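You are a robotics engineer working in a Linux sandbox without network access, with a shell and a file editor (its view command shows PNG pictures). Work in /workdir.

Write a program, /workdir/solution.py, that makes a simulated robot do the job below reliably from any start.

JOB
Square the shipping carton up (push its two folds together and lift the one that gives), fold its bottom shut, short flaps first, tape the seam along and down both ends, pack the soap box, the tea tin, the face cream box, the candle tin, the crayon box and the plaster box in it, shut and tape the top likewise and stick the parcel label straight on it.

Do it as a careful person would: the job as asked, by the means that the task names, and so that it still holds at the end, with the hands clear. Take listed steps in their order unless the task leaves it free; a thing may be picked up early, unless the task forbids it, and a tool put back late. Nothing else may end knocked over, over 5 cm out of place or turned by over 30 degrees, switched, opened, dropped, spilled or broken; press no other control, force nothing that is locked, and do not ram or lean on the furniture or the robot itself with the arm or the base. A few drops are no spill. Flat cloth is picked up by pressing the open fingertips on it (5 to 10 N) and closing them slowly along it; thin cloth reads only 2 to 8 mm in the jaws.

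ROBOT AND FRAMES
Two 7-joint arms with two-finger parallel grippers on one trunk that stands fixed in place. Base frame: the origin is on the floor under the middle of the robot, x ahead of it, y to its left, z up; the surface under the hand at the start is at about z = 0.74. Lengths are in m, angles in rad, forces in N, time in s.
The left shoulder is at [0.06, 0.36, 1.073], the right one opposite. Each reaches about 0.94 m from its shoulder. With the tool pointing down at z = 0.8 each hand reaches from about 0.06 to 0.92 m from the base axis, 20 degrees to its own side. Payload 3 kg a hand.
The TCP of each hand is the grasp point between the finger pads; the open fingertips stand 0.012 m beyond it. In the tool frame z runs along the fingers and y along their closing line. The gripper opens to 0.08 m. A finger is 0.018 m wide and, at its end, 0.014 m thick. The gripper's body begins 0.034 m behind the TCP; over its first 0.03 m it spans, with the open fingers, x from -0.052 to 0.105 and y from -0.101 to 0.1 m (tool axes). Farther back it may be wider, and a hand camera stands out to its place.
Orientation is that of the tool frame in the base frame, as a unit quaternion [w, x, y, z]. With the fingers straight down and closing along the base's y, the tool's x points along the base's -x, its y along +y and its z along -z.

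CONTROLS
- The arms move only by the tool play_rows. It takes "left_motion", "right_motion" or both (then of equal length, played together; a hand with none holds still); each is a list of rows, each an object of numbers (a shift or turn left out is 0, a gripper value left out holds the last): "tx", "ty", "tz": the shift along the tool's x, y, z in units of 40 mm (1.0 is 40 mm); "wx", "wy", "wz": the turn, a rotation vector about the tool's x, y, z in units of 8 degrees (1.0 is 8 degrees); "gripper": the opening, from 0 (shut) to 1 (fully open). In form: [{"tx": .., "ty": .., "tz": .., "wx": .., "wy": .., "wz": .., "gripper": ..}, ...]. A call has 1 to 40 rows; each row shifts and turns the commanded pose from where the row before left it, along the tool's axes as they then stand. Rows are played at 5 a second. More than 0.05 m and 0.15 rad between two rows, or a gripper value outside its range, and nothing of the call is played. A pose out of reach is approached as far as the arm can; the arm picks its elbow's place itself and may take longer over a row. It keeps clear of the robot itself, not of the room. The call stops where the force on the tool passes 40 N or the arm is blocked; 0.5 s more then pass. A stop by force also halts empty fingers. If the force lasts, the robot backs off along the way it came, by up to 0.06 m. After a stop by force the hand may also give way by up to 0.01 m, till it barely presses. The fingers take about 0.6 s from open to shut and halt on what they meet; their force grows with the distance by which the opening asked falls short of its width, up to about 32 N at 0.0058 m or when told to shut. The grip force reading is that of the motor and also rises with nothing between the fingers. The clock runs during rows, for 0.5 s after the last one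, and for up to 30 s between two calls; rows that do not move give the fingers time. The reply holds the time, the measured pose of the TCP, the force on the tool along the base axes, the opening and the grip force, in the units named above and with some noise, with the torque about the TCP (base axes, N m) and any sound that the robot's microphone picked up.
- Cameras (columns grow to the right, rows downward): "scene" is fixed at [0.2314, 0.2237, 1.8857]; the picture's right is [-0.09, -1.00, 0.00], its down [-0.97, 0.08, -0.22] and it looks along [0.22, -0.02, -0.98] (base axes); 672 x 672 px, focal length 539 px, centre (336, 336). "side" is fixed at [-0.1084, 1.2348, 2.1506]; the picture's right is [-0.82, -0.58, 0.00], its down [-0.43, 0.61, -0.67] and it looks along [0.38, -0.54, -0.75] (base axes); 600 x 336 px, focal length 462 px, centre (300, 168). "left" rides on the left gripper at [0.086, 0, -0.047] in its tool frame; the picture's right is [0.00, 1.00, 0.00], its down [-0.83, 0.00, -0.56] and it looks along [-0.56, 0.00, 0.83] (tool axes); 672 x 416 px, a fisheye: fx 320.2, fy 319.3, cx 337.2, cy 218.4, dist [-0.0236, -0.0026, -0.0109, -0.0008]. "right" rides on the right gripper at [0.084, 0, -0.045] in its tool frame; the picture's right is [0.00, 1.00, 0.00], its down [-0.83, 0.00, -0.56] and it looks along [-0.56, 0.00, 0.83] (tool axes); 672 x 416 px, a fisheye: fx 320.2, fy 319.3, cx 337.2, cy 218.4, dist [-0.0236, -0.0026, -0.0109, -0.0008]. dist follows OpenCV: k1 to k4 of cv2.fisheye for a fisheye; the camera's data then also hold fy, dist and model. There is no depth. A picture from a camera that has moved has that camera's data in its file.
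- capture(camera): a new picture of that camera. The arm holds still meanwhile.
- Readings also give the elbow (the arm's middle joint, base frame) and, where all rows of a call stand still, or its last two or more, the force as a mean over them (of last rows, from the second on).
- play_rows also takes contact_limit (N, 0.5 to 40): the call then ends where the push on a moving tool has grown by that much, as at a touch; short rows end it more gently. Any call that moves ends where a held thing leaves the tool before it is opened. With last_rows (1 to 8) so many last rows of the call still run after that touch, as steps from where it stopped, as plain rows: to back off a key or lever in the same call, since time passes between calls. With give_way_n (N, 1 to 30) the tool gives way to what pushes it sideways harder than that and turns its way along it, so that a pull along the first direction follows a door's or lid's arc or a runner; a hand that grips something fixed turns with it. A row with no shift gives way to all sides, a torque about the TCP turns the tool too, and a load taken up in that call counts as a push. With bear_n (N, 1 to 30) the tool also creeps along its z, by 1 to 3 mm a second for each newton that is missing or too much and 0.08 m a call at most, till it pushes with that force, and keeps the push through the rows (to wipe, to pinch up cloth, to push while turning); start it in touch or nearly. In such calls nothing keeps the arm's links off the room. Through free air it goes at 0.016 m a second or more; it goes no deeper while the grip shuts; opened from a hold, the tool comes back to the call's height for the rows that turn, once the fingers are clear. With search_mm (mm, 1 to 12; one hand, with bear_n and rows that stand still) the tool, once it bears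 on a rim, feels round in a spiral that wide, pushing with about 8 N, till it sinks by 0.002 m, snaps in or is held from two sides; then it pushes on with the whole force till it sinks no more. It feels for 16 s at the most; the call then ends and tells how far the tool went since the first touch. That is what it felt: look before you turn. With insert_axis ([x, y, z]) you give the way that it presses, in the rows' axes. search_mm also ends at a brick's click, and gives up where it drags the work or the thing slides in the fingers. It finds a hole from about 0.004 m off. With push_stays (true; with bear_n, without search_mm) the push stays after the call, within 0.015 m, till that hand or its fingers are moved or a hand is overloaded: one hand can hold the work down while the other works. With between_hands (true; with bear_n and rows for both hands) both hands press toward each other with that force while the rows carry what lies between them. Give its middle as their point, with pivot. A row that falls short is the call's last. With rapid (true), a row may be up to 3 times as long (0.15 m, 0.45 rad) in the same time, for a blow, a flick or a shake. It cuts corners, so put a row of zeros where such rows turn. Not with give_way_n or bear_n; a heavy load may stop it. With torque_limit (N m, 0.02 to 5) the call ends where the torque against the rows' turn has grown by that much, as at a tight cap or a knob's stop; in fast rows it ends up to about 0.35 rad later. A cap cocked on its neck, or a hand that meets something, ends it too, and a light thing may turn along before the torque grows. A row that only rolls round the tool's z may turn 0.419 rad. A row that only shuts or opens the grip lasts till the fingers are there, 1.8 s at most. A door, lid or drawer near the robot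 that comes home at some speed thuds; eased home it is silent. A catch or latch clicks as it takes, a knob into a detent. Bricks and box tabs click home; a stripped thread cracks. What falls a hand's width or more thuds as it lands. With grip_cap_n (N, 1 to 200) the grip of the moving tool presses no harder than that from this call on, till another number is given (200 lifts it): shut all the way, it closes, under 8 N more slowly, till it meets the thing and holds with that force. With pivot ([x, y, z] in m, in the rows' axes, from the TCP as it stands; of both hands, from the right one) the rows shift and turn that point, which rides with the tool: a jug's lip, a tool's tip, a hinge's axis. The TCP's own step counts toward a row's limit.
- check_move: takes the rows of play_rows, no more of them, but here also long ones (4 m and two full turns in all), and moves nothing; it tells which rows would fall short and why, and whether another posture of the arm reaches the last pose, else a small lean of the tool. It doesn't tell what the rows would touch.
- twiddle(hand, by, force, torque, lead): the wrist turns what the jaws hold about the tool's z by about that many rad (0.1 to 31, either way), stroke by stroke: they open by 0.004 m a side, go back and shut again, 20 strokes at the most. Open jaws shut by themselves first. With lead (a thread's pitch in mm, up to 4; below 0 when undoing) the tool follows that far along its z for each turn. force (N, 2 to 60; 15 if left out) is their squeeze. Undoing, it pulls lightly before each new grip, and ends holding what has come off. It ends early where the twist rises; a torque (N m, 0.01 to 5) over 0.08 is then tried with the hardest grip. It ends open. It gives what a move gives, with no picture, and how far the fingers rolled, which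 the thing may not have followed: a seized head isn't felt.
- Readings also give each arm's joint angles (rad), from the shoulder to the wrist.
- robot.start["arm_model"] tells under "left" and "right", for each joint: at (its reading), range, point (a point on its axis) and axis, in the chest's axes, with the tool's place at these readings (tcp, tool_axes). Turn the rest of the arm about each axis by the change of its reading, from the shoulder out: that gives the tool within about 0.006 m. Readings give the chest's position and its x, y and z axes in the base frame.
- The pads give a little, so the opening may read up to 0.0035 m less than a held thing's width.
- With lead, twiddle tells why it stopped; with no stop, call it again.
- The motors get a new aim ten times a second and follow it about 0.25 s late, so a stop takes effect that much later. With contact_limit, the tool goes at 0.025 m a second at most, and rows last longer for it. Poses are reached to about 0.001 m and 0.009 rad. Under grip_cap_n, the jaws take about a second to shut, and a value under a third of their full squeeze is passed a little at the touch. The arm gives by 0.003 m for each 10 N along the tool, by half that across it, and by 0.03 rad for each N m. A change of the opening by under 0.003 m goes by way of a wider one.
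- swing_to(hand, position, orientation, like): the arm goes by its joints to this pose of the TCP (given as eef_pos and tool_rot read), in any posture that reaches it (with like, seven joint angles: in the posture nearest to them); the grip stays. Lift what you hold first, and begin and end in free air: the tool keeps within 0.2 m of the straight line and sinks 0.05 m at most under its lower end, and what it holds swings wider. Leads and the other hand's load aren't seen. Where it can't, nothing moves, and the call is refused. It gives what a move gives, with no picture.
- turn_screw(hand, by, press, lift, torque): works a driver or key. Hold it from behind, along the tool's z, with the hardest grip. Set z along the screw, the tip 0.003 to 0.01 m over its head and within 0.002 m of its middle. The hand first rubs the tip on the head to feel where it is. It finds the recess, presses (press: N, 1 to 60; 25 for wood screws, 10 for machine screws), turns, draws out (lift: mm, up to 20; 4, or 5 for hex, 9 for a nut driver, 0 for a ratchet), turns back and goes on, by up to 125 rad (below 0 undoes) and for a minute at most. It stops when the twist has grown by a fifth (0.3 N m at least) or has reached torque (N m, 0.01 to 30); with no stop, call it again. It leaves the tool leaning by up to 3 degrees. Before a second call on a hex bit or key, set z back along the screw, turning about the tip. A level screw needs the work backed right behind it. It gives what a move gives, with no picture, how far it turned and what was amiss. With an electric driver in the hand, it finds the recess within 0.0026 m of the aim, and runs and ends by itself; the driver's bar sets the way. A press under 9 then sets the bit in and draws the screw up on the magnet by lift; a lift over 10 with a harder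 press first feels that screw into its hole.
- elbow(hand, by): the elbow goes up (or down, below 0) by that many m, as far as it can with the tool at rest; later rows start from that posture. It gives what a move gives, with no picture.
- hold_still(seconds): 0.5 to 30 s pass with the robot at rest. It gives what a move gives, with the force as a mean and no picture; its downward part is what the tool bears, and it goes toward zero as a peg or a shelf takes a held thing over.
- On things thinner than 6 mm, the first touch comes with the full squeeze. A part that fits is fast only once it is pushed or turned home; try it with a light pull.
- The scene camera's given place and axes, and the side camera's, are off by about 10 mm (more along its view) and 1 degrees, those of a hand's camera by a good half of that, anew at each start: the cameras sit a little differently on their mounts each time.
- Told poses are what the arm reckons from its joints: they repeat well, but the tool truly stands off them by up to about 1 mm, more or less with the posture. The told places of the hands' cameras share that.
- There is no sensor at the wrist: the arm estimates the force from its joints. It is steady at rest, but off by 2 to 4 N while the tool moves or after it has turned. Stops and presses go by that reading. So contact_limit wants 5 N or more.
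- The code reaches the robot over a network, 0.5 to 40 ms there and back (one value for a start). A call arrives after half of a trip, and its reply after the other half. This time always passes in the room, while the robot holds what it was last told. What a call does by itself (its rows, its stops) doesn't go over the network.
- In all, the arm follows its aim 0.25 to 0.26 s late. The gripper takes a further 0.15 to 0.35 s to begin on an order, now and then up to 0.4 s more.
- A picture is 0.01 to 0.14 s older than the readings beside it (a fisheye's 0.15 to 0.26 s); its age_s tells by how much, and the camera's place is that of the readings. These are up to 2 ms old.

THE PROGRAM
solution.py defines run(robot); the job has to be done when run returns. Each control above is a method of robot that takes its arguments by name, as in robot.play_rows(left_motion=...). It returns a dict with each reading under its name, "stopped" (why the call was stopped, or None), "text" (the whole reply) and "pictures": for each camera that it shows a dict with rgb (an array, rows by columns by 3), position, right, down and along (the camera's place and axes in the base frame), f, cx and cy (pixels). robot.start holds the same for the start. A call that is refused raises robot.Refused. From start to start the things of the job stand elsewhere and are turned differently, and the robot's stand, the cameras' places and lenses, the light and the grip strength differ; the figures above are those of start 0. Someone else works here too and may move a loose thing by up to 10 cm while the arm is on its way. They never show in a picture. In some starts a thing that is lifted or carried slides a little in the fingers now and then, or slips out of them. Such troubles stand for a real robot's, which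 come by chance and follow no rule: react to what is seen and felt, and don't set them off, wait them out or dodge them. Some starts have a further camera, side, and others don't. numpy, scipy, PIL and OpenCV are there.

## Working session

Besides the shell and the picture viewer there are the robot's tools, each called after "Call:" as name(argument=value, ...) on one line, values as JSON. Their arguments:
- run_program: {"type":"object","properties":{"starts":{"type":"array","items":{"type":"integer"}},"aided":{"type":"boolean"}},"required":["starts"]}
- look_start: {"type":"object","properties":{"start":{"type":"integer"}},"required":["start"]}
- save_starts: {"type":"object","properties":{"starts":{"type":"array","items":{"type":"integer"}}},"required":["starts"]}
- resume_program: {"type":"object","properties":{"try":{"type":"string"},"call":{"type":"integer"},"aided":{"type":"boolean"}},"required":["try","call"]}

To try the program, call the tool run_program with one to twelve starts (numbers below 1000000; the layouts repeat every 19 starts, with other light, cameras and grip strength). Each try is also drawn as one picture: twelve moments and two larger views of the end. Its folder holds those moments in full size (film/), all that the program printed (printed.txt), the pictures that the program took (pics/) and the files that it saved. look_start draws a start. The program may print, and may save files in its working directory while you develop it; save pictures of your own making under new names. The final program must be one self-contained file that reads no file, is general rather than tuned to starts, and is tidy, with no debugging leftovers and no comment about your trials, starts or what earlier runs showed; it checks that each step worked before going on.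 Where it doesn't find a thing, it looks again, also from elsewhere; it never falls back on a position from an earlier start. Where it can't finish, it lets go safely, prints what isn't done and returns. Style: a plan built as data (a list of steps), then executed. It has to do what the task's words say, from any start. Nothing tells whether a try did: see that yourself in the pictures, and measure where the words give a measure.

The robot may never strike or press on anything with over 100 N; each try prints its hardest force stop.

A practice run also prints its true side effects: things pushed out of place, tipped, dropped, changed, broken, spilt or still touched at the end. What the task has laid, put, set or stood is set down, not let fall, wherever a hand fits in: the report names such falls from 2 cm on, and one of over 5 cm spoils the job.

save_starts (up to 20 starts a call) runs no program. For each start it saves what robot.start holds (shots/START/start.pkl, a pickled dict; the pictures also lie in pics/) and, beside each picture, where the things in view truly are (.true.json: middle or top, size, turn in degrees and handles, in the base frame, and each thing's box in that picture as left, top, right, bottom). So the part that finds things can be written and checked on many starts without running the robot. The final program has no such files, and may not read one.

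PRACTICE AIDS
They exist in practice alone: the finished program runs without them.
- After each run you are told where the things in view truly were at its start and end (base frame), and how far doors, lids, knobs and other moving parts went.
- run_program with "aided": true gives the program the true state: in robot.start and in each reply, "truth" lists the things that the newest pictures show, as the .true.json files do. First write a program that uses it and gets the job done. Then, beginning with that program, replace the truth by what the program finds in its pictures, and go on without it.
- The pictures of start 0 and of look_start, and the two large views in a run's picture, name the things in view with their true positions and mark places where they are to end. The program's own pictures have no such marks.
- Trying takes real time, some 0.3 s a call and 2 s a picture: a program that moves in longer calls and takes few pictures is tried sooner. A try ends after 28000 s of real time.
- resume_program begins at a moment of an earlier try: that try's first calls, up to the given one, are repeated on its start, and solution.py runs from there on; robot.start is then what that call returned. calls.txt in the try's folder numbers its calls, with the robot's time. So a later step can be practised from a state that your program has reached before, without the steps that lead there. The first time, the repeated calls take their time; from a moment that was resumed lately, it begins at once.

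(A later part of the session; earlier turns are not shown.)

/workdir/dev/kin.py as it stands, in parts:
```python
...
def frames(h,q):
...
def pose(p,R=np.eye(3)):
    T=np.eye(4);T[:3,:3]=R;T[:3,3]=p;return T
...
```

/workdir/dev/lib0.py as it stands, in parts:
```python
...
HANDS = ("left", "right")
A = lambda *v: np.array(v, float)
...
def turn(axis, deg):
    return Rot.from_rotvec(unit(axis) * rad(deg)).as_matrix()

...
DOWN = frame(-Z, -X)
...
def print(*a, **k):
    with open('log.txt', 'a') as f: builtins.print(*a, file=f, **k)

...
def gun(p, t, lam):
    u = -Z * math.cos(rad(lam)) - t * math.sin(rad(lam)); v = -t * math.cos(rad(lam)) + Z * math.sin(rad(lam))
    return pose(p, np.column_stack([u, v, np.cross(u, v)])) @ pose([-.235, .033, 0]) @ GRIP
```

View /workdir/pics/a.png

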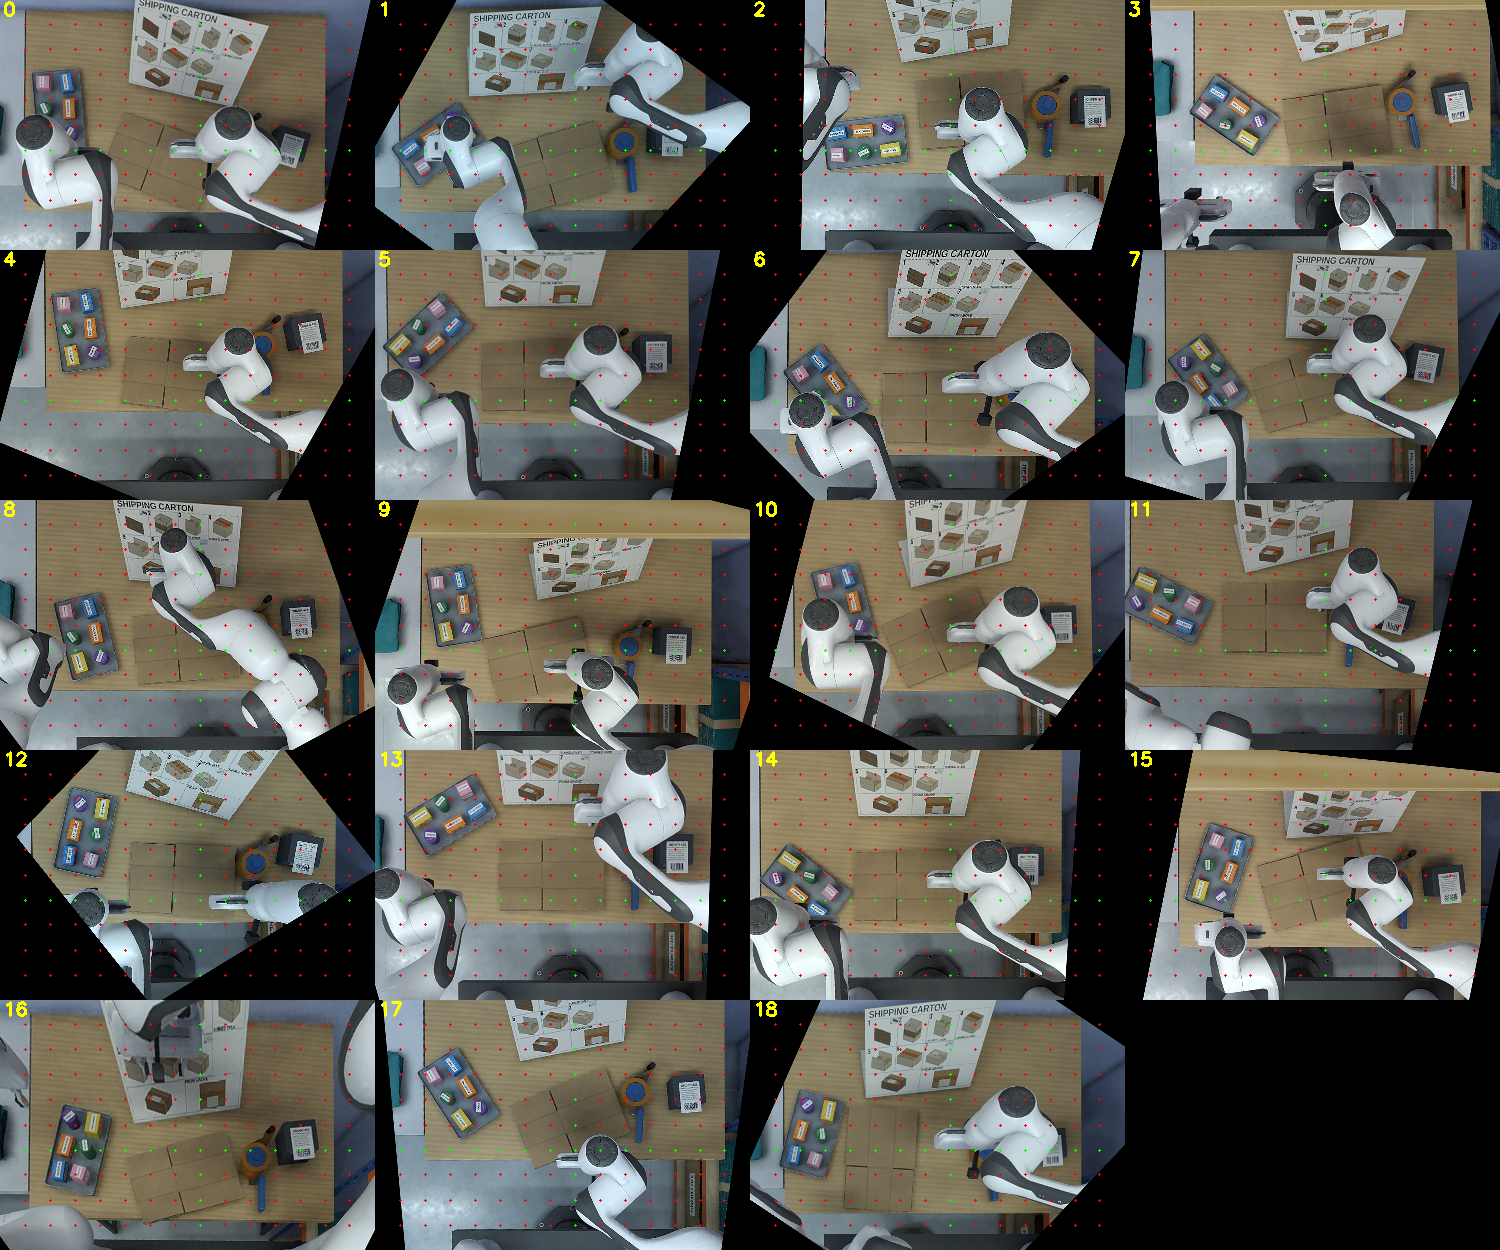

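```bash
cd /workdir && cat >> dev/kin.py <<'E'
def allik(h,T,n=90):
    """every solution on a grid of j7 (full circle): array (n,4,7), nan where none"""
    m=1 if h=='right' else -1
    r7=np.linspace(-math.pi,math.pi,n,endpoint=False)-.785
    z=T[:3,2];P=T[:3,3]-.207*z-np.array([.06,-.36*m,1.073])
    a=-(m*r7+math.pi);x6=np.cos(a)[:,None]*T[:3,0]+np.sin(a)[:,None]*T[:3,1];z6=np.cross(x6,-z)
    W=P-.088*x6;d=np.linalg.norm(W,axis=1);w=W/d[:,None]
    l1,l2=math.hypot(.316,.0825),math.hypot(.384,.0825);b1,b2=math.atan2(.0825,.316),math.atan2(.0825,.384)
    out=np.full((n,4,7),np.nan)
    with np.errstate(invalid='ignore'):
        aw=np.arccos((l2*l2+d*d-l1*l1)/(2*l2*d))+b2;as_=np.arccos((l1*l1+d*d-l2*l2)/(2*l1*d))+b1
        wx,wz=(w*x6).sum(1),w@z;base=np.arctan2(wx,wz);off=np.arccos(np.cos(aw)/np.hypot(wx,wz))
        for i,s in enumerate((1,-1)):
            r6=(base+s*off+1.87)%(2*math.pi)-1.87;z5=np.cos(r6)[:,None]*z+np.sin(r6)[:,None]*x6
            k=np.cross(w,z5);k/=np.linalg.norm(k,axis=1)[:,None]
            z3=np.cos(as_)[:,None]*w-np.sin(as_)[:,None]*np.cross(k,w)
            q5=np.arctan2((np.cross(k,-z6)*z5).sum(1),(k*-z6).sum(1))
            for j,u in enumerate((1,-1)):
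                q2=u*np.arccos(z3[:,2]);q1=np.arctan2(u*z3[:,1],u*z3[:,0]);k2=np.c_[-np.sin(q1),np.cos(q1),0*q1]
                q3=np.arctan2((np.cross(k2,k)*z3).sum(1),(k2*k).sum(1))
                out[:,2*i+j]=np.c_[m*q1,q2,m*q3,aw+as_,m*q5,r6,r7]
    return out
E
cat > /tmp/t.py <<'E'
import sys; sys.path.insert(0,'/workdir/dev')
import lib0
from lib0 import *; from builtins import print
import kin
for h in HANDS:
    T=kin.frames(h,A(.5,.4,.2,1.8,1.8,1,.5))[7];S=kin.allik(h,T).reshape(-1,7);S=S[~np.isnan(S).any(1)]
    print(len(S),max(np.abs(kin.frames(h,q)[7]-T).max() for q in S))
def path(c,t):
    W=np.array([(-.15,-.05,-35),(-.134,.0,-30),(-.1,.012,-20),(0,.012,-10),(.06,.012,20),(.12,.012,50),(.134,-.075,50)])
    W=[a+(b-a)*s for a,b in zip(W,W[1:]) for s in (0,.5)]+[W[-1]]
    return [gun(c+t*s+Z*h,t,l) for s,h,l in W]
def test(h,c,t):
    prev=None
    for T in path(c,t):
        Q=kin.allik(h,T,120).reshape(-1,7);Q=Q[~np.isnan(Q).any(1)]
        if not len(Q): return -1
        m=np.minimum(np.minimum(Q-kin.LO,kin.HI-Q)[:,:6].min(1),Q[:,3]-.7);m=np.minimum(m,1.45-abs(Q[:,1]));Q,m=Q[m>0],m[m>0]
        if not len(Q): return -1
        if prev is not None:
            D=np.abs(Q[:,None,:6]-prev[0][None,:,:6]).max(2)<.5
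            m=np.minimum(m,np.where(D,prev[1][None],-.5).max(1))
        prev=Q,m
    return m.max()
PS=(-90,-70,-50,-35,-20,0,20,45)
for tilt in (0,25):
  lib0.GRIP=pose([.045,0,-.016 if tilt==0 else -.002],turn(Y,-tilt)@DOWN)
  for cx in (.35,.46,.57):
    print('tilt',tilt,'cx',cx,' psi=',PS)
    for cy in (-.05,.05,.15,.25):
        print('%5.2f:'%cy,*[ '%5.2f'%min(test('right',A(cx,cy,z),turn(Z,180+p)@X) for z in (.929,.844)) for p in PS],flush=True)
E
time python3 /tmp/t.py
```

```text
176 9.992007221626409e-16
176 8.881784197001252e-16
tilt 0 cx 0.35  psi= (-90, -70, -50, -35, -20, 0, 20, 45)
-0.05: -1.00 -1.00 -1.00 -1.00 -1.00 -1.00 -1.00  0.21
 0.05: -1.00 -1.00 -1.00 -1.00 -1.00 -1.00  0.01 -1.00
 0.15:  0.10  0.15 -1.00 -1.00 -1.00 -1.00  0.27 -1.00
 0.25: -1.00 -1.00 -1.00 -1.00 -1.00 -1.00 -1.00 -1.00
tilt 0 cx 0.46  psi= (-90, -70, -50, -35, -20, 0, 20, 45)
-0.05: -1.00 -1.00 -1.00 -1.00 -1.00  0.06 -0.50 -1.00
 0.05:  0.22 -1.00 -1.00 -1.00 -1.00  0.26 -1.00 -1.00
 0.15: -1.00 -1.00 -1.00 -1.00 -1.00  0.21 -1.00 -1.00
 0.25: -1.00 -1.00 -1.00 -1.00 -1.00 -1.00 -1.00 -1.00
tilt 0 cx 0.57  psi= (-90, -70, -50, -35, -20, 0, 20, 45)
-0.05: -1.00 -1.00 -1.00 -1.00  0.17 -1.00 -1.00 -1.00
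 0.05:  0.16 -1.00 -1.00 -1.00 -1.00 -1.00 -1.00 -1.00
 0.15: -1.00 -1.00 -1.00 -1.00 -1.00 -1.00 -1.00 -1.00
 0.25: -1.00 -1.00 -1.00 -1.00 -1.00 -1.00 -1.00 -1.00
tilt 25 cx 0.35  psi= (-90, -70, -50, -35, -20, 0, 20, 45)
-0.05: -1.00 -0.50  0.11  0.20  0.01 -1.00 -1.00 -1.00
 0.05: -1.00 -0.50  0.05  0.23 -0.50 -0.50 -1.00 -1.00
 0.15: -1.00 -1.00 -0.50  0.10 -0.50 -0.50 -1.00 -1.00
 0.25: -1.00 -1.00 -0.50  0.08  0.16 -0.50 -1.00 -1.00
tilt 25 cx 0.46  psi= (-90, -70, -50, -35, -20, 0, 20, 45)
-0.05: -0.50  0.02  0.21  0.07 -0.50 -1.00 -1.00 -1.00
 0.05: -1.00 -0.50  0.10  0.12  0.01 -1.00 -1.00 -1.00
 0.15: -1.00 -0.50  0.06  0.14 -0.50 -1.00 -1.00 -1.00
 0.25: -1.00 -1.00  0.04  0.10  0.08 -1.00 -1.00 -1.00
tilt 25 cx 0.57  psi= (-90, -70, -50, -35, -20, 0, 20, 45)
-0.05: -0.50  0.06  0.11 -0.50 -1.00 -1.00 -1.00 -1.00
 0.05: -1.00  0.01  0.15 -0.50 -0.50 -1.00 -1.00 -1.00
 0.15: -1.00 -0.50  0.22  0.10 -1.00 -1.00 -1.00 -1.00
 0.25: -1.00 -1.00  0.13  0.01 -1.00 -1.00 -1.00 -1.00
real	0m3.655s
user	0m3.773s
sys	0m0.057s
```

```bash
cd /workdir; ls; ls dev runs; cat dev/lib0.py
```

```text
dev
pics
runs
shots
solution.py
start0
dev:
cam.py
e1.py
e10.py
e11.py
e12.py
e13.py
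e14.py
e2.py
e3.py
e4.py
e5.py
e6.py
e7.py
e8.py
e9.py
kin.py
last
lay.py
lib0.py
mont.py

runs:
002_start6
003_start6
004_start6
005_start0
005_start1
005_start12
005_start17
005_start18
005_start2
006_start13
007_start13
008_start13
009_start13
010_start13
011_start13
012_start13
013_start13
014_start13
015_start13
016_start13
017_start13
018_start13
019_start13
020_start13
021_start13
022_start13
023_start13
024_start13
import math
import time
import cv2
import numpy as np
from scipy.spatial.transform import Rotation as Rot

TABLE = 0.74
X, Y, Z = np.eye(3)
HANDS = ("left", "right")
A = lambda *v: np.array(v, float)
rad = math.radians

def unit(v):
    v = np.asarray(v, float)
    return v / np.linalg.norm(v)

def turn(axis, deg):
    return Rot.from_rotvec(unit(axis) * rad(deg)).as_matrix()

def frame(z, x):
    z = unit(z); x = unit(np.asarray(x, float) - z * np.dot(x, z))
    return np.column_stack([x, np.cross(z, x), z])

def pose(p, R=np.eye(3)):
    T = np.eye(4); T[:3, :3] = R; T[:3, 3] = p
    return T

inv = np.linalg.inv
DOWN = frame(-Z, -X)

def between(a, b, s):
    w = Rot.from_matrix(a[:3, :3].T @ b[:3, :3]).as_rotvec()
    return pose(a[:3, 3] + s * (b[:3, 3] - a[:3, 3]), a[:3, :3] @ Rot.from_rotvec(w * s).as_matrix())

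def gap(a, b):
    return np.linalg.norm(a[:3, 3] - b[:3, 3]), Rot.from_matrix(a[:3, :3].T @ b[:3, :3]).magnitude()

def row(a, b):
    d = inv(a) @ b
    v = np.r_[d[:3, 3] / 0.04, Rot.from_matrix(d[:3, :3]).as_rotvec() / rad(8)]
    return dict(zip(("tx", "ty", "tz", "wx", "wy", "wz"), map(float, v)))

STRICT = True
class Halt(Exception): pass
def run(robot):
    try: main(robot)
    except Halt: pass

class Rig:
    def __init__(self, robot):
        self.robot = robot
        self.last = robot.start
        self.aim = {h: self.at(h) for h in HANDS}
    def at(self, h):
        w, x, y, z = self.last[h + "_tool_rot"]
        return pose(self.last[h + "_eef_pos"], Rot.from_quat([x, y, z, w]).as_matrix())
    def force(self, h):
        return np.array(self.last[h + "_force"])
    def joints(self, h):
        return np.array(self.last[h + "_joint angles"])
    def move(self, left=None, right=None, speed=0.2, spin=0.65, grip=None, **kw):
        ways = {h: ([w] if isinstance(w, np.ndarray) else list(w)) for h, w in (("left", left), ("right", right)) if w is not None}
        n = max(len(w) for w in ways.values())
        cur = {h: self.aim[h] for h in ways}
        steps = []
        for i in range(n):
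            nxt = {h: w[min(i, len(w) - 1)] for h, w in ways.items()}
            k = max(1, max(math.ceil(max(gap(cur[h], nxt[h])[0] / (speed * .2), gap(cur[h], nxt[h])[1] / (spin * .2)) - 1e-6) for h in ways))
            steps += [{h: between(cur[h], nxt[h], (j + 1) / k) for h in ways} for j in range(k)]
            cur = nxt
        for i in range(0, len(steps), 40):
            rows = {h: [] for h in ways}
            for s in steps[i:i + 40]:
                for h in ways:
                    r = row(self.aim[h], s[h])
                    if grip is not None and h in grip: r["gripper"] = grip[h] / 0.08
                    rows[h].append(r); self.aim[h] = s[h]
            self.last = self.robot.play_rows(**{h + "_motion": r for h, r in rows.items()}, **kw)
            if self.last["stopped"]:
                print("STOP", self.last["stopped"])
                for h in ways: self.aim[h] = self.at(h)
                if STRICT and not kw: self.say(); truth(self); self.shot('side'); raise Halt
                return False
        return True
    def grip(self, h, w, **kw):
        self.last = self.robot.play_rows(**{h + "_motion": [{"gripper": w / .08}]}, **kw)
        return self.last[h + "_opening"]
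    def swing(self, h, T, like=None):
        x, y, z, w = Rot.from_matrix(T[:3, :3]).as_quat()
        kw = {} if like is None else {"like": [float(v) for v in like]}
        self.last = self.robot.swing_to(hand=h, position=T[:3, 3].tolist(), orientation=[w, x, y, z], **kw)
        self.aim[h] = self.at(h)
    def still(self, s=0.5):
        self.last = self.robot.hold_still(seconds=s)
    def shot(self, cam):
        r = self.robot.capture(camera=cam)
        self.last = dict(self.last, truth=r.get("truth"))
        return r["pictures"][cam]
    def say(self, tag=""):
        for h in HANDS:
            g = gap(self.at(h), self.aim[h])
            print(f"{tag} t={self.last['t']:.1f} {h[0]} p={np.round(self.at(h)[:3,3],4)} err={g[0]*1000:.1f}mm/{math.degrees(g[1]):.1f} F={np.round(self.force(h),1)} op={self.last[h+'_opening']} q={np.round(self.joints(h),2)}")

CAM = pose([0.085, 0, -0.046], np.column_stack([[0, 1, 0], [-0.829, 0, -0.559], [-0.559, 0, 0.829]]))
def look_pose(eye, target, down):
    z = unit(np.asarray(target, float) - eye)
    d = unit(np.asarray(down, float) - z * np.dot(down, z))
    T = pose(eye, np.column_stack([np.cross(d, z), d, z])) @ inv(CAM)
    return pose(T[:3, 3], Rot.from_matrix(T[:3, :3]).as_matrix())

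def truth(g, tag='', full=False):
    T = {e['name'].replace('shipping carton', 'C'): e for e in g.last.get('truth') or []}
    s = ' '.join(f"{''.join(w[0] for w in n.split()[1:])}={e['now']:g}" for n, e in sorted(T.items()) if 'now' in e)
    c = T.get('C') or T.get('C inside')
    c = c and (c.get('centre', c.get('top')), c['yaw'], c.get('tilt'))
    print(f"{tag} t={g.last['t']:.1f} | {s} | {c} | FL={np.round(g.force('left'),1)} FR={np.round(g.force('right'),1)}", *[l for l in g.last['text'].split('\n') if 'sound' in l or 'heard' in l])
    return T
np.set_printoptions(suppress=True, linewidth=200)
import builtins
def print(*a, **k):
    with open('log.txt', 'a') as f: builtins.print(*a, file=f, **k)

def flat_pose(g):
    T = {e['name']: e for e in g.last['truth']}
    c = T['shipping carton inside']; e = turn(Z, c['yaw']) @ X
    if 'shipping carton' in T: C = A(*T['shipping carton']['centre'][:2], TABLE)
    else: C = A(*c['top'][:2], TABLE) + np.cross(Z, e) * 0.0445
    if 'shipping carton back wall' in T: e = unit(A(*T['shipping carton back wall']['pivot'][:2], TABLE) - C)
    return C, e

def wall(g):
    T = {e['name'][16:]: e for e in g.last['truth']}
    for n in ('left wall', 'right wall'):
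        if n in T: return T[n]['now']
    return 180 - T['back wall']['now']
def shift(T, v): return pose(v) @ T

def thing(g, name):
    for e in g.last.get('truth') or []:
        if e['name'] == name: return e
def side(e, sg, s, phi=0, beta=50):
    d = turn(e, phi) @ -Z
    z = -sg * e * math.cos(rad(beta)) + d * math.sin(rad(beta))
    return pose(sg * e * s, frame(z, sg * e)) @ pose([.009, 0, -.012])
def both(g, f, args, **kw):
    return g.move(left=[f(-1, *np.atleast_1d(a)) for a in args], right=[f(1, *np.atleast_1d(a)) for a in args], **kw)
GRIP = pose([.045, 0, -.016], DOWN)
def gun(p, t, lam):
    u = -Z * math.cos(rad(lam)) - t * math.sin(rad(lam)); v = -t * math.cos(rad(lam)) + Z * math.sin(rad(lam))
    return pose(p, np.column_stack([u, v, np.cross(u, v)])) @ pose([-.235, .033, 0]) @ GRIP
```

```bash
cd /workdir; cat dev/kin.py; cat dev/lay.py; cat dev/cam.py; cat dev/mont.py; cat dev/last
```

```text
"""offline Panda model (standard DH) in the readings' joint convention"""
import numpy as np, math
from scipy.spatial.transform import Rotation as Rot
LO=np.array([-2.86234,-1.72788,-2.86234,.10472,-2.86234,-.57596,-3.64774]);HI=np.array([2.86234,1.72788,2.86234,3.03687,2.86234,3.12414,2.07694])
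DH=[(0,0,0),(0,0,-1),(0,.316,1),(.0825,0,1),(-.0825,.384,-1),(0,0,1),(.088,0,1)]
SG={'right':np.array([1,1,1,-1,1,-1,1.]),'left':np.array([-1,1,-1,-1,-1,-1,-1.])}
def frames(h,q):
    m=1 if h=='right' else -1
    s=SG[h]*q+np.array([0,0,0,0,0,math.pi,m*math.pi/4])
    T=np.eye(4);T[:3,3]=[.06,-.36*m,1.073];out=[]
    for (a,d,al),t in zip(DH,s):
        c,sn=math.cos(t),math.sin(t);ca=1-abs(al)
        T=T@np.array([[c,-sn,0,a],[sn*ca,c*ca,-al,-al*d],[sn*al,c*al,ca,ca*d],[0,0,0,1]]);out.append(T)
    t=math.pi-m*math.pi/4;c,sn=math.cos(t),math.sin(t)
    out.append(T@np.array([[c,-sn,0,0],[sn,c,0,0],[0,0,1,.207],[0,0,0,1]]))
    return np.array(out)
def jac(h,F):
    z=F[:7,:3,2]*SG[h][:,None];return np.vstack([np.cross(z,F[7,:3,3]-F[:7,:3,3]).T,z.T])
def err(T,G):
    R=G[:3,:3]@T[:3,:3].T;w=np.array([R[2,1]-R[1,2],R[0,2]-R[2,0],R[1,0]-R[0,1]])/2
    s=np.linalg.norm(w);a=math.atan2(s,(np.trace(R)-1)/2)
    return np.r_[G[:3,3]-T[:3,3],w*(a/s if s>1e-9 else 1)]
def ik(h,q,G,it=30,pull=None,k=0.):
    q=np.array(q,float)
    for i in range(it):
        F=frames(h,q);e=err(F[7],G)
        if np.abs(e).max()<1e-4 and (pull is None or i>=it//2):break
        J=jac(h,F);w=np.ones(7)
        for _ in range(3):
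            Jw=J*w;Ji=(w[:,None]*Jw.T)@np.linalg.inv(Jw@Jw.T+1e-4*np.eye(6));d=Ji@e
            if pull is not None and i<it//2:
                n=w*k*(pull(q) if callable(pull) else pull-q);d=d+n-Ji@(J@n)
            bad=((q+d>HI)|(q+d<LO))&(w>0)
            if not bad.any():break
            w[bad]=0
        d*=min(1,.3/(np.abs(d).max()+1e-9));q=np.clip(q+d,LO,HI)
    e=err(frames(h,q)[7],G)
    return q,np.linalg.norm(e[:3])+.2*np.linalg.norm(e[3:])
def line(a,b,r,n=None):
    a,b=np.array(a,float),np.array(b,float);n=n or int(np.linalg.norm(a-b)/r*1.5)+2
    return [np.r_[a+(b-a)*s,r] for s in np.linspace(0,1,n)]
LINKS=[line((0,0,-.3),(0,0,-.05),.07),line((0,0,-.07),(0,0,.07),.06)+line((0,-.07,.03),(0,-.16,0),.06),line((0,0,-.14),(0,0,-.07),.06)+line((.03,.03,-.04),(.08,.05,0),.056),line((0,0,-.06),(0,0,.06),.056)+line((-.04,.04,.03),(-.0825,.1,0),.056),
 line((0,0,-.28),(0,0,-.21),.056)+line((0,.06,-.17),(0,.085,-.05),.032)+line((0,.04,0),(0,.08,0),.05),line((0,0,-.01),(0,0,.015),.048)+line((.088,.04,0),(.088,-.015,0),.045),line((0,0,.03),(0,0,.075),.043)+line((.03,.03,.082),(.05,.05,.082),.024)]
LINKS=[np.array(l) for l in LINKS]
def spheres(h,q):
    F=frames(h,q)
    return np.vstack([np.c_[l[:,:3]@F[i,:3,:3].T+F[i,:3,3],l[:,3],np.full(len(l),i+1)] for i,l in enumerate(LINKS)])
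def pose(p,R=np.eye(3)):
    T=np.eye(4);T[:3,:3]=R;T[:3,3]=p;return T
def box(name,lo,hi,T=np.eye(4)):
    lo,hi=np.array(lo,float),np.array(hi,float);return (name,T@pose((lo+hi)/2),np.abs(hi-lo)/2)
def ry(d):return Rot.from_euler('y',d,degrees=True).as_matrix()
def hand(T,op):
    B=[box('body',(-.02,-.101,-.034),(.02,.101,-.06)),box('body',(-.026,-.101,-.048),(.026,.101,-.07)),box('body',(-.031,-.101,-.06),(.031,.101,-.103)),box('block',(-.052,-.016,-.045),(-.02,.016,-.085)),
       box('cam',(-.012,)*3,(.012,)*3,pose((.089,0,-.057),ry(-34))),box('stalk',(-.032,-.004,-.004),(.032,.004,.004),pose((.052,0,-.082),ry(-25)))]
    for s in (-1,1):
        B+=[box('tip',(-.009,s*op/2,-.008),(.009,s*(op/2+.014),.012)),box('finger',(-.01,s*(op/2+.01),-.016),(.01,s*(op/2+.02),-.008)),box('finger',(-.0105,s*(op/2+.008),-.034),(.0105,s*(op/2+.026),-.016))]
    return [(n,T@M,s) for n,M,s in B]
_P={}
def pts(b,step=.005):
    k=tuple(np.round(b[2],4))
    if k not in _P:
        ax=[np.linspace(-s,s,int(2*s/step)+2) for s in b[2]];G=np.stack(np.meshgrid(*ax,indexing='ij'),-1).reshape(-1,3)
        _P[k]=G[(np.abs(np.abs(G)-b[2])<1e-9).sum(1)>=2]
    return _P[k]@b[1][:3,:3].T+b[1][:3,3]
def sdf(b,P):
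    d=np.abs((P-b[1][:3,3])@b[1][:3,:3])-b[2];return np.linalg.norm(np.maximum(d,0),axis=-1)+np.minimum(d.max(-1),0)
def dist(As,Bs,far=.05):
    best=(far,'','')
    for a in As:
        for b in Bs:
            if max(sdf(b,a[1][:3,3])-np.linalg.norm(a[2]),sdf(a,b[1][:3,3])-np.linalg.norm(b[2]))>best[0]:continue
            d=min(sdf(b,pts(a)).min(),sdf(a,pts(b)).min())
            if d<best[0]:best=(round(float(d),4),a[0],b[0])
    return best
def sdist(S,Bs,far=.05):
    best=(far,'','')
    for b in Bs:
        d=sdf(b,S[:,:3])-S[:,3];i=d.argmin()
        if d[i]<best[0]:best=(round(float(d[i]),4),'link%d'%S[i,4],b[0])
    return best
def ss(S,U):
    d=np.linalg.norm(S[:,None,:3]-U[None,:,:3],axis=-1)-S[:,None,3]-U[None,:,3];i,j=np.unravel_index(d.argmin(),d.shape)
    return (round(float(d[i,j]),4),'link%d'%S[i,4],'link%d'%U[j,4])
def gunboxes(T):
    return [box('handle',(-.06,-.011,-.017),(.06,.011,.017),T),box('roller',(.225,-.043,-.028),(.245,-.023,.028),T),box('nose',(.17,-.025,-.028),(.225,-.005,.024),T)]+[box('roll',(-.054,-.022,-.028),(.054,.022,.028),T@pose((.13,.026,0),Rot.from_euler('z',a,degrees=True).as_matrix())) for a in (0,45,90,135)]
def allik(h,T,n=90):
    """every solution on a grid of j7 (full circle): array (n,4,7), nan where none"""
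    m=1 if h=='right' else -1
    r7=np.linspace(-math.pi,math.pi,n,endpoint=False)-.785
    z=T[:3,2];P=T[:3,3]-.207*z-np.array([.06,-.36*m,1.073])
    a=-(m*r7+math.pi);x6=np.cos(a)[:,None]*T[:3,0]+np.sin(a)[:,None]*T[:3,1];z6=np.cross(x6,-z)
    W=P-.088*x6;d=np.linalg.norm(W,axis=1);w=W/d[:,None]
    l1,l2=math.hypot(.316,.0825),math.hypot(.384,.0825);b1,b2=math.atan2(.0825,.316),math.atan2(.0825,.384)
    out=np.full((n,4,7),np.nan)
    with np.errstate(invalid='ignore'):
        aw=np.arccos((l2*l2+d*d-l1*l1)/(2*l2*d))+b2;as_=np.arccos((l1*l1+d*d-l2*l2)/(2*l1*d))+b1
        wx,wz=(w*x6).sum(1),w@z;base=np.arctan2(wx,wz);off=np.arccos(np.cos(aw)/np.hypot(wx,wz))
            r6=(base+s*off+1.87)%(2*math.pi)-1.87;z5=np.cos(r6)[:,None]*z+np.sin(r6)[:,None]*x6
            k=np.cross(w,z5);k/=np.linalg.norm(k,axis=1)[:,None]
            z3=np.cos(as_)[:,None]*w-np.sin(as_)[:,None]*np.cross(k,w)
            q5=np.arctan2((np.cross(k,-z6)*z5).sum(1),(k*-z6).sum(1))
            for j,u in enumerate((1,-1)):
                q2=u*np.arccos(z3[:,2]);q1=np.arctan2(u*z3[:,1],u*z3[:,0]);k2=np.c_[-np.sin(q1),np.cos(q1),0*q1]
                q3=np.arctan2((np.cross(k2,k)*z3).sum(1),(k2*k).sum(1))
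                out[:,2*i+j]=np.c_[m*q1,q2,m*q3,aw+as_,m*q5,r6,r7]
    return out
import json,glob,numpy as np
def layout(s):
    T={}
    for f in sorted(glob.glob(f'/workdir/shots/{s}/pics/*.true.json')):
        j=json.load(open(f)); j=j if isinstance(j,list) else j['things']
        for e in j: T[e['name']]=e
    return T
if __name__=='__main__':
    names=set()
    for s in range(19): names|=set(layout(s))
    print([n for n in names if 'shipping carton ' not in n])
import json, numpy as np, cv2
from PIL import Image
def load(f):
    c=json.load(open(f.replace('.png','.json')))
    c={k:(np.array(v) if isinstance(v,list) else v) for k,v in c.items()}
    c['rgb']=np.asarray(Image.open(f).convert('RGB')); return c
def project(c,P):
    d=(np.asarray(P,float)-c['position'])@np.column_stack([c['right'],c['down'],c['along']])
    if c.get('model')=='fisheye':
        r=np.hypot(d[...,0],d[...,1])+1e-12; t=np.arctan2(r,d[...,2]); k=c['dist']; t2=t*t
        s=t*(1+t2*(k[0]+t2*(k[1]+t2*(k[2]+t2*k[3]))))/r
        s=np.where(t<1.3,s,1e5)
    else: s=np.where(d[...,2]>0,1/d[...,2],1e5)
    return np.stack([c['cx']+c['f']*s*d[...,0],c['cy']+c.get('fy',c['f'])*s*d[...,1]],-1)
def ray(c,uv):
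    uv=np.asarray(uv,float); x=(uv[...,0]-c['cx'])/c['f']; y=(uv[...,1]-c['cy'])/c.get('fy',c['f'])
    if c.get('model')=='fisheye':
        rd=np.hypot(x,y)+1e-12; t=rd.copy(); k=c['dist']
        for _ in range(20): t2=t*t; t=rd/(1+t2*(k[0]+t2*(k[1]+t2*(k[2]+t2*k[3]))))
        d=np.stack([np.sin(t)*x/rd,np.sin(t)*y/rd,np.cos(t)],-1)
    else: d=np.stack([x,y,np.ones_like(x)],-1)
    d=d@np.array([c['right'],c['down'],c['along']]); return d/np.linalg.norm(d,axis=-1,keepdims=True)
def onz(c,uv,z):
    d=ray(c,uv); return c['position']+d*((z-c['position'][2])/d[...,2])[...,None]
def tri(cs,uvs):
    M=np.zeros((3,3));b=np.zeros(3)
    for c,uv in zip(cs,uvs):
        d=ray(c,uv);P=np.eye(3)-np.outer(d,d);M+=P;b+=P@c['position']
    return np.linalg.solve(M,b)
def plane(c,o,eu,ev,ur,vr,res,grid=0.01,gam=0.6):
    """picture of plane o+u*eu+v*ev; u to the right, v up"""
    us=np.arange(ur[0],ur[1],res);vs=np.arange(vr[1],vr[0],-res)
    P=np.asarray(o,float)+us[None,:,None]*np.asarray(eu,float)+vs[:,None,None]*np.asarray(ev,float)
    m=project(c,P).astype('f4'); im=cv2.remap(c['rgb'],m[...,0],m[...,1],cv2.INTER_CUBIC)
    im=(255*(im/255.)**gam).astype('uint8').copy()
    if grid:
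        for u in np.arange(np.ceil(ur[0]/grid-1e-6)*grid,ur[1],grid):
            i=int(round((u-ur[0])/res)); cv2.putText(im,f'{u*1000:.0f}',(i-10,10),0,0.33,(255,255,0),1)
            for v in np.arange(np.ceil(vr[0]/grid-1e-6)*grid,vr[1],grid):
                j=int(round((vr[1]-v)/res)); cv2.drawMarker(im,(i,j),(255,0,0),0,3)
        for v in np.arange(np.ceil(vr[0]/grid-1e-6)*grid,vr[1],grid):
            cv2.putText(im,f'{v*1000:.0f}',(0,int(round((vr[1]-v)/res))+3),0,0.33,(255,255,0),1)
    return im
def top(c,z,xr,yr,res,**k): return plane(c,(0,0,z),(1,0,0),(0,1,0),xr,yr,res,**k)
def save(n,ims,axis=0):
    if isinstance(ims,list):
        s=max(i.shape[1-axis] for i in ims)
        ims=np.concatenate([np.pad(i,[(0,s-i.shape[0] if axis==1 else 0),(0,s-i.shape[1] if axis==0 else 0),(0,0)]) for i in ims],axis)
    Image.fromarray(ims).save(f'/workdir/pics/{n}.png')
#!/usr/bin/env python3
"""mont.py out cols scale gamma files..."""
import sys, numpy as np
from PIL import Image, ImageDraw
out,cols,sc,gam=sys.argv[1],int(sys.argv[2]),float(sys.argv[3]),float(sys.argv[4])
ims=[]
for f in sys.argv[5:]:
    crop=None
    if ':' in f: f,c=f.split(':'); crop=tuple(map(int,c.split(',')))
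    im=Image.open(f).convert('RGB')
    if crop: im=im.crop(crop)
    im=im.resize((int(im.width*sc),int(im.height*sc)),Image.LANCZOS)
    im=Image.fromarray((255*(np.asarray(im)/255.)**gam).astype('uint8'))
    ImageDraw.Draw(im).text((3,3),f.split('/')[-1],fill=(255,255,0)); ims.append(im)
w=max(i.width for i in ims);h=max(i.height for i in ims)
W=Image.new('RGB',(w*min(cols,len(ims)),h*((len(ims)+cols-1)//cols)))
for i,im in enumerate(ims): W.paste(im,(w*(i%cols),h*(i//cols)))
W.save('/workdir/pics/'+out+'.png')
#!/bin/bash
d=$(ls -d /workdir/runs/* | tail -1); date +%T; echo $d; cut -c1-${1:-220} $d/log.txt
```

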